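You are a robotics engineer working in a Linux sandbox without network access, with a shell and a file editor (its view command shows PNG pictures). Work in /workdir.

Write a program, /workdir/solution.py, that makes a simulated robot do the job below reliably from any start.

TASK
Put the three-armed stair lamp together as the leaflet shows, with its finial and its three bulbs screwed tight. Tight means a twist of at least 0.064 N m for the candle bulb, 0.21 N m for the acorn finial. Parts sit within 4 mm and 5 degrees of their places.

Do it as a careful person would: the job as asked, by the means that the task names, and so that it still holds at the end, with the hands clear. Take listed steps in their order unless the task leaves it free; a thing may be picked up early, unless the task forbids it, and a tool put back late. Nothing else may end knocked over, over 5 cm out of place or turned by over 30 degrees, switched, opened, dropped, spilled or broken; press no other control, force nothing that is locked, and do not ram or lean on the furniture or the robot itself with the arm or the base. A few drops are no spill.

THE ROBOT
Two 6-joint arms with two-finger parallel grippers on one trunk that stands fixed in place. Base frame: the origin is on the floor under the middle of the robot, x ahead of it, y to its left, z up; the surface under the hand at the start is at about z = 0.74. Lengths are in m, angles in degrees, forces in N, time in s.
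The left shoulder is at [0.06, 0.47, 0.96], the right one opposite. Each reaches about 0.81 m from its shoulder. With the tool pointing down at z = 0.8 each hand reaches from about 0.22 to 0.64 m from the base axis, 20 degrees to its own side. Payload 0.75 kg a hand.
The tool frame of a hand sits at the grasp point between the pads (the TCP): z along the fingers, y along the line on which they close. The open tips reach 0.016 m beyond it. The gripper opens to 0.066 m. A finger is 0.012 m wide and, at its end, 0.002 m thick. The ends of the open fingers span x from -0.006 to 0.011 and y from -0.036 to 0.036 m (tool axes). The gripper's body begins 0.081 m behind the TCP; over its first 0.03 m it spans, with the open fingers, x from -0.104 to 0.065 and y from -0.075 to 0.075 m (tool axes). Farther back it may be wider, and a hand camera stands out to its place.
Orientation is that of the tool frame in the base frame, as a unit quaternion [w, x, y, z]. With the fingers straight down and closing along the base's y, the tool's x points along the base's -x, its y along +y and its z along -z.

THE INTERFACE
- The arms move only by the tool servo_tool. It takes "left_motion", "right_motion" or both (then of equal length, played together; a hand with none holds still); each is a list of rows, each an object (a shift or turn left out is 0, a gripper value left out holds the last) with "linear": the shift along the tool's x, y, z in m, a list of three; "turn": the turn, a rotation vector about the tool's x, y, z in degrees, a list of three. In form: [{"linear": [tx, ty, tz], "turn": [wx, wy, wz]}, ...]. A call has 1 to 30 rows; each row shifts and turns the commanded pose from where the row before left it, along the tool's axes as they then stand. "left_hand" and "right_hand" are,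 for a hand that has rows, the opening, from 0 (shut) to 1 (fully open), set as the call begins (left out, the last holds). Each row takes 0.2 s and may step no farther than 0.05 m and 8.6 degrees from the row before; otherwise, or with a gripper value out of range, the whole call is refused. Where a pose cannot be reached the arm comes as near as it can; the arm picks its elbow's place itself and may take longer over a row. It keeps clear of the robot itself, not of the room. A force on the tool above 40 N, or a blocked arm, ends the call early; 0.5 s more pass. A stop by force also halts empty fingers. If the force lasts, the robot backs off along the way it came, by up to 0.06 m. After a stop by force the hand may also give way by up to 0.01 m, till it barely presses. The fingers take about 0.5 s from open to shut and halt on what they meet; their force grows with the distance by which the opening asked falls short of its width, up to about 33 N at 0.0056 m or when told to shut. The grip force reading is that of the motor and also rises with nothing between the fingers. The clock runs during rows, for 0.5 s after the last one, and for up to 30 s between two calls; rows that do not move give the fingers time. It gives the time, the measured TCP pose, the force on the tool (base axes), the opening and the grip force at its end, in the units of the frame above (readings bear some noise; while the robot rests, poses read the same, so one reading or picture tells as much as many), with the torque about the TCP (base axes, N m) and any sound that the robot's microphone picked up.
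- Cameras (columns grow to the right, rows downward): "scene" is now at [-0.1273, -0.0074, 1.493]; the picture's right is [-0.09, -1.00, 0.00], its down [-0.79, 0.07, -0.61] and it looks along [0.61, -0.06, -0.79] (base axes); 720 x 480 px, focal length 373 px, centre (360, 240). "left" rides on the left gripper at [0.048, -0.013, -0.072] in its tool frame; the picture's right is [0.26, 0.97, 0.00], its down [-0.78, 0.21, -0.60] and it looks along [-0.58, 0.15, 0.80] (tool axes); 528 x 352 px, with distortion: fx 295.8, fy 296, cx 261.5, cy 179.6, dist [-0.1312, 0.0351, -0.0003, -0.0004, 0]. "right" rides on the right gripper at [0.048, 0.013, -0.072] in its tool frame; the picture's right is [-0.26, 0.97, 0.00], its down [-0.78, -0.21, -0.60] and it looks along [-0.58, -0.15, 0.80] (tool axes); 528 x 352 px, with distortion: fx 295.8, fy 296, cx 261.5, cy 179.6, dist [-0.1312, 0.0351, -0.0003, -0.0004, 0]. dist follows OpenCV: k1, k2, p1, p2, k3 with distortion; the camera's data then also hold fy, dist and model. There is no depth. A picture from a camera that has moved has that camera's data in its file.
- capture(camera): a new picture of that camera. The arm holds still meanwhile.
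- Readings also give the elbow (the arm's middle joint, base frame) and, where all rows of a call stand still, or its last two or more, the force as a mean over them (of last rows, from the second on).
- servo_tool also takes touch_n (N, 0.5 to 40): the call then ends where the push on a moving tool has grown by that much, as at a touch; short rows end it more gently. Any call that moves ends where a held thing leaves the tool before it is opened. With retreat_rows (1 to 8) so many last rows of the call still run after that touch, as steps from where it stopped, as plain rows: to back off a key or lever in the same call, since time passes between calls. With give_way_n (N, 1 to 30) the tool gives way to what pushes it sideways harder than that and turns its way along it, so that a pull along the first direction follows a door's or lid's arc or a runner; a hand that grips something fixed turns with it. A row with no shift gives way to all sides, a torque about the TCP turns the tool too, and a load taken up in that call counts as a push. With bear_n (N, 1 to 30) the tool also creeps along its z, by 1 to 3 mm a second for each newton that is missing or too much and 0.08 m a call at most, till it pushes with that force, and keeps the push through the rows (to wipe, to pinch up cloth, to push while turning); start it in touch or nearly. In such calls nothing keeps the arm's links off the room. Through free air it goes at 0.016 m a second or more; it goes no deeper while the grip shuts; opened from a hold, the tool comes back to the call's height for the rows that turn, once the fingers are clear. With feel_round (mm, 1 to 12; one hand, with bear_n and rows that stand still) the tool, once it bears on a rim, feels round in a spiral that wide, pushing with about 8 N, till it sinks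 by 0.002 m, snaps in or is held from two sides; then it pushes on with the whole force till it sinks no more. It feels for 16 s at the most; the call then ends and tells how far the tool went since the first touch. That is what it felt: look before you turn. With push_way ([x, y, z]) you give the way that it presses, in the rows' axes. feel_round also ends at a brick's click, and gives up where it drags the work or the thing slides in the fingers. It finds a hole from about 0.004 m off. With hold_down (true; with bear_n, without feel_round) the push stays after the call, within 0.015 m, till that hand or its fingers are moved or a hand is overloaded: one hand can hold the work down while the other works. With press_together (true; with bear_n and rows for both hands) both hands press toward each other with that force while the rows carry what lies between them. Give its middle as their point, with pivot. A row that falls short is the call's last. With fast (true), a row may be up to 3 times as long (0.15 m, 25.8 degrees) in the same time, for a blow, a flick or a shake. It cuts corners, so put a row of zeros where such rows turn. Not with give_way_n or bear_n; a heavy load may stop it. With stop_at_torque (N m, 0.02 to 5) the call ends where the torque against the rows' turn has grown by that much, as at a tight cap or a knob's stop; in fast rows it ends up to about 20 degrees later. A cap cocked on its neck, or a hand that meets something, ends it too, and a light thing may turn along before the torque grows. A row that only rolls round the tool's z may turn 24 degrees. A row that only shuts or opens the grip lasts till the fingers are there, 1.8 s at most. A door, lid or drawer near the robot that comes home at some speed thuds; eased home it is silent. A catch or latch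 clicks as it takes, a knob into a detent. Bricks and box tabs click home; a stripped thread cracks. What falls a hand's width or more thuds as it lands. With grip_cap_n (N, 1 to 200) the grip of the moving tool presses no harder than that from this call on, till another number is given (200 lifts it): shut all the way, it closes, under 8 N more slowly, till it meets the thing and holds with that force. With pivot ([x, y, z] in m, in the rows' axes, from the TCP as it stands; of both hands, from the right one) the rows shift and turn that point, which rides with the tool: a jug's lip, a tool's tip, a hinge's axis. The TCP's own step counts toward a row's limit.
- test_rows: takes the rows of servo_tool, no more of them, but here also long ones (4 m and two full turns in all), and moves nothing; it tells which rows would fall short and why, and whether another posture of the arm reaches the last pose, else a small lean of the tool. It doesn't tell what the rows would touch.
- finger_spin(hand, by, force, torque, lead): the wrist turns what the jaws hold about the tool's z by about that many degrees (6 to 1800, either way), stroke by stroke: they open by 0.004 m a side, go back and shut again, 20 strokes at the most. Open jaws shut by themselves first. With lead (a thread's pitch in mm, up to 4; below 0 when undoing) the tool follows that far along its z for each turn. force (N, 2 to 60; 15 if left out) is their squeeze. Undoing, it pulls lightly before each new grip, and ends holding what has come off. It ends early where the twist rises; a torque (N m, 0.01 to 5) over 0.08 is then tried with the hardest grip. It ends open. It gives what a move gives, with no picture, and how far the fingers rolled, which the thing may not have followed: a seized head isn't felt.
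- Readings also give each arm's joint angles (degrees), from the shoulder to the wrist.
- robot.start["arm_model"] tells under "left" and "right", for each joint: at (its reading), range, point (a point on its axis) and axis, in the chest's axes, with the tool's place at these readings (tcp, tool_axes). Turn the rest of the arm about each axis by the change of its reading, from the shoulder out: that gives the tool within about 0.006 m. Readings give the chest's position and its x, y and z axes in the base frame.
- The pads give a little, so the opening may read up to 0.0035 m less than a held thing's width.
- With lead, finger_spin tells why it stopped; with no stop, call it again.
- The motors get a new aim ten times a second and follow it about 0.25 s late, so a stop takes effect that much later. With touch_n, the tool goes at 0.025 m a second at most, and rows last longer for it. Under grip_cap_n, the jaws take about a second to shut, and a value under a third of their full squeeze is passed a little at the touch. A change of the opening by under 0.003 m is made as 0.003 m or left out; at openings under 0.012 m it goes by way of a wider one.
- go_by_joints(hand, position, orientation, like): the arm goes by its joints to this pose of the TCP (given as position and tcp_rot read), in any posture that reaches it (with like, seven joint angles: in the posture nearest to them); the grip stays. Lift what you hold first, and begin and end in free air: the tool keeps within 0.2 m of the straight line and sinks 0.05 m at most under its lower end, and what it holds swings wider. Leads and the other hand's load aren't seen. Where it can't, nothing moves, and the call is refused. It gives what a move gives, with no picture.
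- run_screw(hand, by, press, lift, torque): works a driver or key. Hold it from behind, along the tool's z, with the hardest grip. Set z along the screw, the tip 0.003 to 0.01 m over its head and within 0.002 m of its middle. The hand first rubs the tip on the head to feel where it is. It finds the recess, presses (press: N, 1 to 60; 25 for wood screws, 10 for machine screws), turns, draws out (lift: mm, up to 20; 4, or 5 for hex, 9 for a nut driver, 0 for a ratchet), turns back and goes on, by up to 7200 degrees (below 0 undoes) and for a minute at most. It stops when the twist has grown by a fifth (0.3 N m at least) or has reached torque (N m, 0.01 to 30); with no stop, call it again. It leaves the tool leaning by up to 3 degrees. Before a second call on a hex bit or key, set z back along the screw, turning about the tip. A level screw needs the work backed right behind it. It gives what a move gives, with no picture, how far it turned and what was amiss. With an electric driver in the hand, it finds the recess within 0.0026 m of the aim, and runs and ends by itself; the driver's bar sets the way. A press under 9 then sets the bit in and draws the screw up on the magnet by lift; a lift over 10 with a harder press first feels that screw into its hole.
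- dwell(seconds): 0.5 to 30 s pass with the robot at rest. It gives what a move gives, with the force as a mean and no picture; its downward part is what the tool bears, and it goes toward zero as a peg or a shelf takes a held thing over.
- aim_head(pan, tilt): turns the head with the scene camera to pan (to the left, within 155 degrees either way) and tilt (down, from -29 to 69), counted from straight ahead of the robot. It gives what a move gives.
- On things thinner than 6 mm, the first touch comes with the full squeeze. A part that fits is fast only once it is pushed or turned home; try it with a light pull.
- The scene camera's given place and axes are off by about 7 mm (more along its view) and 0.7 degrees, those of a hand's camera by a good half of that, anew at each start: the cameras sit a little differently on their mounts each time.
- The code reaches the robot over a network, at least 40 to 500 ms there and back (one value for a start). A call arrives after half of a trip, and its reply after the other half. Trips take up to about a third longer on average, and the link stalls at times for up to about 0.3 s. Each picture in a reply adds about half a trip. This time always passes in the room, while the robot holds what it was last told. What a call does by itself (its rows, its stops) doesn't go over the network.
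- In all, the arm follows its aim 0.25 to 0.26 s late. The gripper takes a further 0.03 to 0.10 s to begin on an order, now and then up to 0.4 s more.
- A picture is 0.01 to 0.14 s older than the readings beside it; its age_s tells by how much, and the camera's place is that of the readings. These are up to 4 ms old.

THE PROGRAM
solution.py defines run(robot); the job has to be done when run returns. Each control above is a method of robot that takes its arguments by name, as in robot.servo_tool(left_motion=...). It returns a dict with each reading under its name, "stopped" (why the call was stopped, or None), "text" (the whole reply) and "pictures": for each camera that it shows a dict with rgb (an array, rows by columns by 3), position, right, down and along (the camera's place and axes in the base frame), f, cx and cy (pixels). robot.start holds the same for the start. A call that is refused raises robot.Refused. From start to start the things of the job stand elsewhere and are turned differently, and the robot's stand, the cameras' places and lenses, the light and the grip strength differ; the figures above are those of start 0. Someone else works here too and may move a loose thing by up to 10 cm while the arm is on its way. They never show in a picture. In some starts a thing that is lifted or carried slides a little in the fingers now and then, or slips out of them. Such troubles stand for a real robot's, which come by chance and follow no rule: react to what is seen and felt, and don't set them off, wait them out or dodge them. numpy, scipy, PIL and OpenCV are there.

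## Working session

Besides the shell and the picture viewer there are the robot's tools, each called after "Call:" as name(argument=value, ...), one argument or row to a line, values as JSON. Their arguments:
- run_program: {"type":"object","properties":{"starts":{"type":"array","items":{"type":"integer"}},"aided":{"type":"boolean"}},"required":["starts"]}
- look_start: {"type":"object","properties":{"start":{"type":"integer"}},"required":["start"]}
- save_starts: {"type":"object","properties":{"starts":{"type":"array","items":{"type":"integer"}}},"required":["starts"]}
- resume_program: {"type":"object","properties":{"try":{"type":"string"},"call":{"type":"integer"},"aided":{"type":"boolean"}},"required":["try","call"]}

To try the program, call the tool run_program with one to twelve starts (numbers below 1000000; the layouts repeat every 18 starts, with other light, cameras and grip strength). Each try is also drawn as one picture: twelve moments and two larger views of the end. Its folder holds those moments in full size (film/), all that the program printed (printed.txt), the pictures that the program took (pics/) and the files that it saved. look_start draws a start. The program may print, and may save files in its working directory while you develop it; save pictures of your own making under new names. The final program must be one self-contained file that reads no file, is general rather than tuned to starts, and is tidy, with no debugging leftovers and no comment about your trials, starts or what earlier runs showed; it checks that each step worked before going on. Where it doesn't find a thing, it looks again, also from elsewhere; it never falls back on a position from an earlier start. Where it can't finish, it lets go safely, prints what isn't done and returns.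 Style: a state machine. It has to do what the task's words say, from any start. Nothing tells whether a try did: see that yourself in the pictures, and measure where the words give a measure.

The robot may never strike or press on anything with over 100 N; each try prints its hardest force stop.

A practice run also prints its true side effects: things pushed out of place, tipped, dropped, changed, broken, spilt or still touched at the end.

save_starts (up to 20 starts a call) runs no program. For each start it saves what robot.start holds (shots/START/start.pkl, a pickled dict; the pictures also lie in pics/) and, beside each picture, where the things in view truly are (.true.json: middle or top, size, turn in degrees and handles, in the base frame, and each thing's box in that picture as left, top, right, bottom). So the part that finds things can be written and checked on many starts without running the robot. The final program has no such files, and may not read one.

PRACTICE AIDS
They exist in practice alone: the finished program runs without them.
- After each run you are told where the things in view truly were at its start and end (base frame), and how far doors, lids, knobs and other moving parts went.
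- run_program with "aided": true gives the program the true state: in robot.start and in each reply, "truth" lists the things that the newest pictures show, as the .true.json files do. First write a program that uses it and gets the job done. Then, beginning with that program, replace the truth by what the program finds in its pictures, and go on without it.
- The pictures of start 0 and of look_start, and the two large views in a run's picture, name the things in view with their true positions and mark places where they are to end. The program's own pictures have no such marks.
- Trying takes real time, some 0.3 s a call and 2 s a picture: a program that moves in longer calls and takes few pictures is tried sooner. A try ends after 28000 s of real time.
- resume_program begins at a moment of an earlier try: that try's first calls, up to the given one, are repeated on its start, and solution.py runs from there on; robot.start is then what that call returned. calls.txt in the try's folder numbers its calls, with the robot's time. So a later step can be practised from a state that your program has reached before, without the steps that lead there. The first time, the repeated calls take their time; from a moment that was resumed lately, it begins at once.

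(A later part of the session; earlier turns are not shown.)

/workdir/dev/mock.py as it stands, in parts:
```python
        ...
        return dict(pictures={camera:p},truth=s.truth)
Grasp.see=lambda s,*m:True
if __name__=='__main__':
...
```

```bash
cd /workdir && sed -i 's/^Grasp.see=lambda s,\*m:True/World.measure=lambda *a:True/' dev/mock.py && for n in 0 13; do timeout 280 python3 dev/mock.py $n | grep -E "^[0-9]+ (take|put|TROU|site|Trace)|Error|File|^[0-9.]+$" | cut -c1-130 > tmp/m$n.txt & done; wait; cat tmp/m0.txt; tail -4 tmp/m13.txt
```

```text
21 site [330.  30.] cost 11.06 False ['bulb', 'bulb']
21 take bulb 12 right pitch 52.5 yaw 0.0 cost 1.04 [ 58.06  57.35  61.35 -10.86  93.12 -17.43]
32 put bulb on bulb holder [ 440.  -307.7  746.5] cost 1.23 [ 37.32  56.31  67.57 -29.56 100.49 148.93]
49 site [330.  30.] cost 8.56 False ['bulb']
49 take bulb 11 left pitch 82.5 yaw 0.0 cost 0.52 [56.15 51.08 66.79  1.26 65.43 18.6 ]
63 put bulb on None [563.29 475.   750.96] cost 0.51 [-0.52 54.47 59.93 -0.03 69.08 -0.5 ]
80 site [330.  30.] cost 6.06 False []
80 take foot 3 left pitch 30.0 yaw 75.0 cost 0.33 [ 47.83  38.52  77.94 -15.2   35.71  28.01]
106 site [329.22  29.3 ] cost 0.75 True []
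106 take arm 7 left pitch 0.0 yaw 180.0 cost 0.0 [  1.98  19.4  119.12   0.    41.99   4.91]
119 put arm on foot [252.39 106.4  857.2 ] cost 0.01 [ 62.19  20.79 103.01   0.    56.71  16.95]
141 take arm 9 left pitch 0.0 yaw 180.0 cost 0.13 [ 12.35  53.52  54.51   0.01  72.49 -82.72]
151 put arm on foot [434.41  57.27 857.2 ] cost 0.4 [  47.85   48.46   53.54    0.04   78.53 -117.33]
172 take arm 8 left pitch -22.5 yaw 210.0 cost 0.36 [  29.29   34.2    92.28  -27.68   45.89 -101.62]
182 put arm on foot [300.85 -75.79 857.2 ] cost 0.9 [ 64.9   40.64  71.37   5.46  46.46 166.74]
205 take cover 10 left pitch 0.0 yaw 345.0 cost 0.0 [ 40.57  24.26 118.26   0.01  38.    -0.5 ]
217 put cover on foot [329.22  29.3  827.3 ] cost 0.47 [58.66 38.58 70.83 -0.02 71.11 -1.51]
244 take column 14 left pitch 0.0 yaw 345.0 cost 0.0 [ 20.96   7.17 143.42   0.01  29.92  -2.11]
259 put column on foot [329.22  29.3  855.3 ] cost 0.1 [58.64 35.87 66.66  0.03 78.01 -1.54]
284 take finial 15 right pitch 75.0 yaw 0.0 cost 0.75 [ 37.76  29.07 113.18  19.92  45.06  53.72]
297 put finial on foot [329.22  29.3  915.3 ] cost 2.64 [ 82.31  53.18  57.29 -73.42  91.54 111.64]
315 take finial 15 left pitch 0.0 yaw 45.0 cost 0.02 [58.65 34.46 61.95  0.01 84.1  -1.53]
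330 take bulb 12 right pitch 15.0 yaw 105.0 cost 0.17 [ 26.47  23.2  117.19 -14.78  26.89  39.02]
341 put bulb on arm [253.13 105.73 844.72] cost 0.33 [71.99 45.32 53.62 -1.97 65.71 12.83]
361 take bulb 12 left pitch 0.0 yaw 165.0 cost 0.0 [61.87 18.6  98.69  0.51 64.68  1.51]
376 take bulb 13 right pitch 67.5 yaw 0.0 cost 0.78 [ 47.26  24.36 124.68 -32.18  36.49 -59.73]
388 put bulb on arm [433.38  57.01 844.91] cost 2.39 [  38.97   52.06   65.08   78.96   58.79 -110.71]
407 take bulb 13 left pitch 0.0 yaw 300.0 cost 0.66 [48.56 45.88 51.5  -1.39 82.49  3.57]
421 take bulb 11 left pitch 82.5 yaw 0.0 cost 0.91 [-0.52 54.83 60.05 -0.03 69.13 -0.58]
432 put bulb on None [469.04 515.96 750.96] cost 0.54 [ -1.43  36.29  97.16  -3.33  49.52 -44.23]
446 take bulb 11 left pitch 45.0 yaw 0.0 cost 1.38 [  8.19  57.58  65.44 -23.07  92.2  -30.18]
457 put bulb on arm [301.11 -74.76 844.77] cost 1.02 [ 80.1   47.75  59.73 -47.11  70.08  96.44]
477 take bulb 11 right pitch 0.0 yaw 165.0 cost 0.0 [58.83 27.21 84.33 -0.43 69.91 -0.9 ]
492 take shade 5 right pitch 30.0 yaw 150.0 cost 0.3 [ 7.26 52.63 59.35  3.83 38.16 -7.13]
503 put shade on arm [252.83 106.   829.72] cost 0.32 [73.15 35.27 74.01 -8.19 41.06 18.37]
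522 take shade 4 right pitch 7.5 yaw 345.0 cost 0.07 [20.17 52.59 54.25 -0.89 65.7   6.47]
534 put shade on arm [301.   -75.14 829.77] cost 0.01 [58.79 21.85 91.31 -0.32 60.79 -0.98]
551 take shade 6 right pitch -37.5 yaw 315.0 cost 0.47 [ 2.51 48.91 74.6   3.35 93.85  4.6 ]
563 put shade on arm [433.77  57.11 829.92] cost 1.07 [ 47.48  46.32  60.83  32.99  47.19 119.83]
28.59978413581848
533 put shade on arm [456.68  92.85 829.18] cost 1.08 [ 52.37  47.91  61.47  19.14  27.15 152.21]
552 take shade 6 right pitch 60.0 yaw 180.0 cost 1.97 [  25.63   62.69   59.04   73.7    54.44 -109.5 ]
564 put shade on arm [311.04 210.89 829.33] cost 4.26 [ 75.35  54.82  56.76 -65.41  22.67  77.16]
32.086302518844604
```

Call:
run_program(
  starts=[36,31,22,34],
  aided=true,
)

```text
start 36: the program ran to its end; ended at 127 s after 87 calls; force stops 0; side effects: lamp bulb1 is still touched; picture: runs/015_start36/film.png
truly, at the start (base frame, m): lamp foot middle [0.487, 0.046, 0.834], turned 165.0 degrees; lamp arm middle [0.449, 0.46, 0.771], turned -177.0 degrees; fluted shade middle [0.613, -0.27, 0.78], turned 29.0 degrees; lamp arm middle [0.494, 0.286, 0.785], turned 1.0 degrees; fluted shade middle [0.708, -0.379, 0.78], turned -138.0 degrees; lamp arm middle [0.606, 0.316, 0.771], turned 85.0 degrees; fluted shade middle [0.451, -0.441, 0.78], turned 42.0 degrees; hub cover middle [0.334, 0.236, 0.754], turned -26.0 degrees; turned column middle [0.288, 0.383, 0.77], turned -8.0 degrees; candle bulb middle [0.349, 0.032, 0.753], turned -142.0 degrees; candle bulb middle [0.326, -0.117, 0.753], turned -102.0 degrees; candle bulb middle [0.331, -0.273, 0.753], turned -106.0 degrees; acorn finial middle [0.316, -0.209, 0.754], turned -31.0 degrees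; bulb holder middle [0.44, -0.25, 0.75], turned -90.0 degrees; arm holder middle [0.489, 0.286, 0.757], turned -89.0 degrees; leaflet middle [0.704, 0.03, 0.873], turned -90.0 degrees
truly, at the end (base frame, m): lamp foot middle [0.487, 0.046, 0.834], turned 165.0 degrees; lamp arm middle [0.449, 0.46, 0.771], turned -177.0 degrees; fluted shade middle [0.613, -0.27, 0.78], turned 29.0 degrees; lamp arm middle [0.494, 0.286, 0.785], turned 1.0 degrees; fluted shade middle [0.708, -0.379, 0.78], turned -138.0 degrees; lamp arm middle [0.606, 0.316, 0.771], turned 85.0 degrees; fluted shade middle [0.451, -0.441, 0.78], turned 42.0 degrees; hub cover middle [0.334, 0.236, 0.754], turned -26.0 degrees; turned column middle [0.288, 0.383, 0.77], turned -8.0 degrees; candle bulb middle [0.349, 0.032, 0.753], turned -142.0 degrees; candle bulb middle [0.441, -0.308, 0.804], turned 75.0 degrees; candle bulb middle [0.331, -0.273, 0.753], turned -106.0 degrees; acorn finial middle [0.316, -0.209, 0.754], turned -31.0 degrees; bulb holder middle [0.44, -0.25, 0.75], turned -90.0 degrees; arm holder middle [0.489, 0.286, 0.757], turned -89.0 degrees; leaflet middle [0.704, 0.03, 0.873], turned -90.0 degrees
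Setback: the bulb does not find its way in.

start 31: the program ran to its end; ended at 105 s after 81 calls; force stops 0; side effects: none; picture: runs/015_start31/film.png
truly, at the start (base frame, m): lamp foot middle [0.487, 0.113, 0.834], turned -99.0 degrees; lamp arm middle [0.561, 0.499, 0.779], turned -92.0 degrees; fluted shade middle [0.335, 0.03, 0.78], turned -22.0 degrees; lamp arm middle [0.352, 0.285, 0.771], turned -129.0 degrees; fluted shade middle [0.329, -0.257, 0.78], turned 63.0 degrees; lamp arm middle [0.521, 0.279, 0.779], turned 4.0 degrees; fluted shade middle [0.555, -0.056, 0.78], turned -90.0 degrees; hub cover middle [0.311, 0.136, 0.754], turned -87.0 degrees; turned column middle [0.35, 0.422, 0.77], turned 72.0 degrees; candle bulb middle [0.465, -0.038, 0.753], turned 172.0 degrees; candle bulb middle [0.343, -0.072, 0.753], turned -15.0 degrees; candle bulb middle [0.343, -0.155, 0.753], turned -65.0 degrees; acorn finial middle [0.456, -0.387, 0.754], turned -22.0 degrees; bulb holder middle [0.44, -0.2, 0.75], turned -90.0 degrees; leaflet middle [0.704, 0.08, 0.873], turned -90.0 degrees; arm holder middle [0.503, 0.386, 0.757], turned -83.0 degrees
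truly, at the end (base frame, m): lamp foot middle [0.487, 0.113, 0.834], turned -99.0 degrees; lamp arm middle [0.561, 0.499, 0.779], turned -92.0 degrees; fluted shade middle [0.332, 0.548, 0.78], turned 50.0 degrees; lamp arm middle [0.294, 0.204, 0.759], turned -88.0 degrees; fluted shade middle [0.329, -0.257, 0.78], turned 63.0 degrees; lamp arm middle [0.521, 0.279, 0.779], turned 4.0 degrees; fluted shade middle [0.555, -0.056, 0.78], turned -90.0 degrees; hub cover middle [0.456, 0.609, 0.754], turned -9.0 degrees; turned column middle [0.35, 0.422, 0.77], turned 72.0 degrees; candle bulb middle [0.465, -0.038, 0.753], turned 172.0 degrees; candle bulb middle [0.343, -0.072, 0.753], turned -15.0 degrees; candle bulb middle [0.343, -0.155, 0.753], turned -65.0 degrees; acorn finial middle [0.456, -0.387, 0.754], turned -22.0 degrees; arm holder middle [0.503, 0.386, 0.757], turned -83.0 degrees; leaflet middle [0.704, 0.08, 0.873], turned -90.0 degrees; bulb holder middle [0.44, -0.2, 0.75], turned -90.0 degrees
Setback: the arm is not where it was.

start 22: the program ran to its end; ended at 100 s after 71 calls; force stops 0; side effects: none; picture: runs/015_start22/film.png
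truly, at the start (base frame, m): lamp foot middle [0.502, 0.116, 0.834], turned -96.0 degrees; lamp arm middle [0.532, 0.587, 0.771], turned -83.0 degrees; fluted shade middle [0.532, -0.027, 0.78], turned 49.0 degrees; lamp arm middle [0.523, 0.428, 0.779], turned -98.0 degrees; fluted shade middle [0.329, -0.226, 0.78], turned -43.0 degrees; lamp arm middle [0.39, 0.543, 0.771], turned 48.0 degrees; fluted shade middle [0.604, -0.134, 0.78], turned 178.0 degrees; hub cover middle [0.327, 0.306, 0.754], turned -3.0 degrees; turned column middle [0.43, 0.259, 0.77], turned -61.0 degrees; candle bulb middle [0.369, -0.011, 0.753], turned -69.0 degrees; candle bulb middle [0.361, -0.097, 0.753], turned -87.0 degrees; candle bulb middle [0.456, -0.317, 0.753], turned 140.0 degrees; acorn finial middle [0.531, -0.173, 0.754], turned 4.0 degrees; bulb holder middle [0.44, -0.15, 0.75], turned -90.0 degrees; arm holder middle [0.47, 0.416, 0.757], turned -94.0 degrees; leaflet middle [0.704, 0.13, 0.873], turned -90.0 degrees
truly, at the end (base frame, m): lamp foot middle [0.399, 0.106, 0.834], turned -93.0 degrees; fluted shade middle [0.532, -0.027, 0.78], turned 49.0 degrees; fluted shade middle [0.329, -0.226, 0.78], turned -43.0 degrees; lamp arm middle [0.39, 0.543, 0.771], turned 48.0 degrees; fluted shade middle [0.604, -0.134, 0.78], turned 178.0 degrees; hub cover middle [0.327, 0.306, 0.754], turned -3.0 degrees; turned column middle [0.43, 0.259, 0.77], turned -61.0 degrees; candle bulb middle [0.525, -0.416, 0.753], turned -89.0 degrees; candle bulb middle [0.361, -0.097, 0.753], turned -87.0 degrees; candle bulb middle [0.456, -0.317, 0.753], turned 140.0 degrees; acorn finial middle [0.531, -0.173, 0.754], turned 4.0 degrees; bulb holder middle [0.44, -0.15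, 0.75], turned -90.0 degrees; leaflet middle [0.704, 0.13, 0.873], turned -90.0 degrees; arm holder middle [0.47, 0.416, 0.757], turned -94.0 degrees
Setback: the left hand was stopped: stopped in row 9 (left hand): the held thing left the tool; the commanded pose is now the measured one.

start 34: the program ran to its end; ended at 75 s after 56 calls; force stops 0; side effects: none; picture: runs/015_start34/film.png
truly, at the start (base frame, m): lamp foot middle [0.47, 0.019, 0.834], turned -4.0 degrees; lamp arm middle [0.487, 0.461, 0.771], turned 104.0 degrees; fluted shade middle [0.349, -0.119, 0.78], turned -75.0 degrees; lamp arm middle [0.533, 0.263, 0.779], turned 64.0 degrees; fluted shade middle [0.584, -0.273, 0.78], turned -172.0 degrees; lamp arm middle [0.363, 0.443, 0.771], turned 21.0 degrees; fluted shade middle [0.383, -0.4, 0.78], turned -89.0 degrees; hub cover middle [0.335, 0.265, 0.754], turned -157.0 degrees; turned column middle [0.299, 0.102, 0.77], turned 32.0 degrees; candle bulb middle [0.648, -0.394, 0.753], turned 136.0 degrees; candle bulb middle [0.549, -0.156, 0.753], turned -31.0 degrees; candle bulb middle [0.31, -0.277, 0.753], turned 93.0 degrees; acorn finial middle [0.333, 0.0, 0.754], turned 106.0 degrees; bulb holder middle [0.44, -0.25, 0.75], turned -90.0 degrees; arm holder middle [0.489, 0.3, 0.757], turned -90.0 degrees; leaflet middle [0.704, 0.03, 0.873], turned -90.0 degrees
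truly, at the end (base frame, m): lamp foot middle [0.47, 0.019, 0.834], turned -4.0 degrees; fluted shade middle [0.509, -0.468, 0.78], turned -135.0 degrees; lamp arm middle [0.533, 0.263, 0.779], turned 64.0 degrees; fluted shade middle [0.584, -0.273, 0.78], turned -172.0 degrees; lamp arm middle [0.363, 0.443, 0.771], turned 21.0 degrees; fluted shade middle [0.383, -0.4, 0.78], turned -89.0 degrees; hub cover middle [0.335, 0.265, 0.754], turned -157.0 degrees; turned column middle [0.299, 0.102, 0.77], turned 32.0 degrees; candle bulb middle [0.648, -0.394, 0.753], turned 136.0 degrees; candle bulb middle [0.549, -0.156, 0.753], turned -31.0 degrees; candle bulb middle [0.31, -0.277, 0.753], turned 93.0 degrees; acorn finial middle [0.333, 0.0, 0.754], turned 106.0 degrees; bulb holder middle [0.44, -0.25, 0.75], turned -90.0 degrees; arm holder middle [0.489, 0.3, 0.757], turned -90.0 degrees; leaflet middle [0.704, 0.03, 0.873], turned -90.0 degrees
Setback: the finial is not where it was.
```

```bash
cd /workdir && ls -la . src dev exp && wc -l src/*.py
```

```text
.:
total 160
drwxr-xr-x 10 agent agent   4096 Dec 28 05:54 .
drwxr-xr-x 22 root  root    4096 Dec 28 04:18 ..
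-rwxr-xr-x  1 agent agent    337 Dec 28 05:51 build.sh
drwxr-xr-x  2 agent agent   4096 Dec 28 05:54 dev
drwxr-xr-x  2 agent agent   4096 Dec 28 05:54 exp
drwxr-xr-x  2 agent agent   4096 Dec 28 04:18 pics
drwxr-xr-x 36 agent agent   4096 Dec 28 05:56 runs
drwxr-xr-x 20 agent agent   4096 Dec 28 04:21 shots
-rw-r--r--  1 agent agent 112556 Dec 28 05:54 solution.py
drwxr-xr-x  2 agent agent   4096 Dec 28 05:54 src
drwxr-xr-x  3 agent agent   4096 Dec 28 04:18 start0
drwxr-xr-x  2 agent agent   4096 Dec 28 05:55 tmp

dev:
total 204
drwxr-xr-x  2 agent agent  4096 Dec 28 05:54 .
drwxr-xr-x 10 agent agent  4096 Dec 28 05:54 ..
-rw-r--r--  1 agent agent  1808 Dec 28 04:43 G.json
-rw-r--r--  1 agent agent  5380 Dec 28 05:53 aid.py
-rw-r--r--  1 agent agent  1821 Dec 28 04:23 base0.py
-rw-r--r--  1 agent agent  2522 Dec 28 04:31 bot0.py
-rw-r--r--  1 agent agent  2664 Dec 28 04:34 boxfit.py
-rw-r--r--  1 agent agent   861 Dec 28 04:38 c1.py
-rw-r--r--  1 agent agent   750 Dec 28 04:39 c2.py
-rw-r--r--  1 agent agent 15997 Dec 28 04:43 c3.pkl
-rw-r--r--  1 agent agent  4603 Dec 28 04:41 c3.py
-rw-r--r--  1 agent agent   129 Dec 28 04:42 c4.py
-rw-r--r--  1 agent agent  2245 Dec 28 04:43 c5.py
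-rw-r--r--  1 agent agent  2691 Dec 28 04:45 c6.py
-rw-r--r--  1 agent agent  4511 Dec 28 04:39 cal.py
-rw-r--r--  1 agent agent 11433 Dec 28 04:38 cams.pkl
-rw-r--r--  1 agent agent  5409 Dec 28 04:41 cams_004_start0.pkl
-rw-r--r--  1 agent agent  6321 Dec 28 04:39 cams_005_start0.pkl
-rw-r--r--  1 agent agent  6322 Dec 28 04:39 cams_005_start18.pkl
-rw-r--r--  1 agent agent   776 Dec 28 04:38 col0.py
-rw-r--r--  1 agent agent  1512 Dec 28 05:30 det0.py
-rw-r--r--  1 agent agent   491 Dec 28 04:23 e1.py
-rw-r--r--  1 agent agent  2073 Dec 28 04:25 e2.py
-rw-r--r--  1 agent agent  2676 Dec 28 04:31 e3.py
-rw-r--r--  1 agent agent  3429 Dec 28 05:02 geo.py
-rw-r--r--  1 agent agent  2162 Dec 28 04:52 k1.py
-rw-r--r--  1 agent agent  2224 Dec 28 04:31 kin.py
-rw-r--r--  1 agent agent  1469 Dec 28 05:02 lf.py
-rw-r--r--  1 agent agent  1618 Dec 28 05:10 lg.py
-rw-r--r--  1 agent agent  2660 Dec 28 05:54 mock.py
-rw-r--r--  1 agent agent  1009 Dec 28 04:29 mont.py
-rw-r--r--  1 agent agent  1876 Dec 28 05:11 ov.py
-rw-r--r--  1 agent agent   836 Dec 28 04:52 rec.py
-rwxr-xr-x  1 agent agent   367 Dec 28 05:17 resume.sh
-rw-r--r--  1 agent agent   402 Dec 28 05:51 sub.py
-rw-r--r--  1 agent agent   896 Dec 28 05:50 tq.py
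-rw-r--r--  1 agent agent  1471 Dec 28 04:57 x1a.py
-rw-r--r--  1 agent agent   630 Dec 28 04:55 x1b.py
-rw-r--r--  1 agent agent   377 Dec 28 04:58 x1c.py
-rw-r--r--  1 agent agent   521 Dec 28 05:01 x1d.py

exp:
total 64
drwxr-xr-x  2 agent agent  4096 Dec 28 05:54 .
drwxr-xr-x 10 agent agent  4096 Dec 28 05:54 ..
-rw-r--r--  1 agent agent   416 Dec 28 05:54 aided.py
-rw-r--r--  1 agent agent   324 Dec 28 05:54 main.py
-rw-r--r--  1 agent agent  1293 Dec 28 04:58 x1.py
-rw-r--r--  1 agent agent  7562 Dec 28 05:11 x2.py
-rw-r--r--  1 agent agent 12356 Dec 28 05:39 x3.py
-rw-r--r--  1 agent agent  1145 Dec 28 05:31 x4.py
-rw-r--r--  1 agent agent 13185 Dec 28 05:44 x5.py

src:
total 128
drwxr-xr-x  2 agent agent  4096 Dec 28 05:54 .
drwxr-xr-x 10 agent agent  4096 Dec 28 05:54 ..
-rw-r--r--  1 agent agent  3608 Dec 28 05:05 a_math.py
-rw-r--r--  1 agent agent  2595 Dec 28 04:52 b_arm.py
-rw-r--r--  1 agent agent 11118 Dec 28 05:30 c_solid.py
-rw-r--r--  1 agent agent  7875 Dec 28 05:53 d_parts.py
-rw-r--r--  1 agent agent 15004 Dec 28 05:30 e_view.py
-rw-r--r--  1 agent agent  4993 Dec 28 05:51 f_belief.py
-rw-r--r--  1 agent agent 10768 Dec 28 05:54 g_hand.py
-rw-r--r--  1 agent agent 14457 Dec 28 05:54 h_world.py
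-rw-r--r--  1 agent agent  4457 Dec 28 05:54 i_find.py
-rw-r--r--  1 agent agent 11182 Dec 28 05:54 j_plan.py
-rw-r--r--  1 agent agent 11810 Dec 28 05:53 k_carry.py
-rw-r--r--  1 agent agent  7733 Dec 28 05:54 l_job.py
   158 src/a_math.py
    57 src/b_arm.py
   238 src/c_solid.py
   151 src/d_parts.py
   285 src/e_view.py
   131 src/f_belief.py
   231 src/g_hand.py
   289 src/h_world.py
    80 src/i_find.py
   217 src/j_plan.py
   242 src/k_carry.py
   180 src/l_job.py
  2259 total
```

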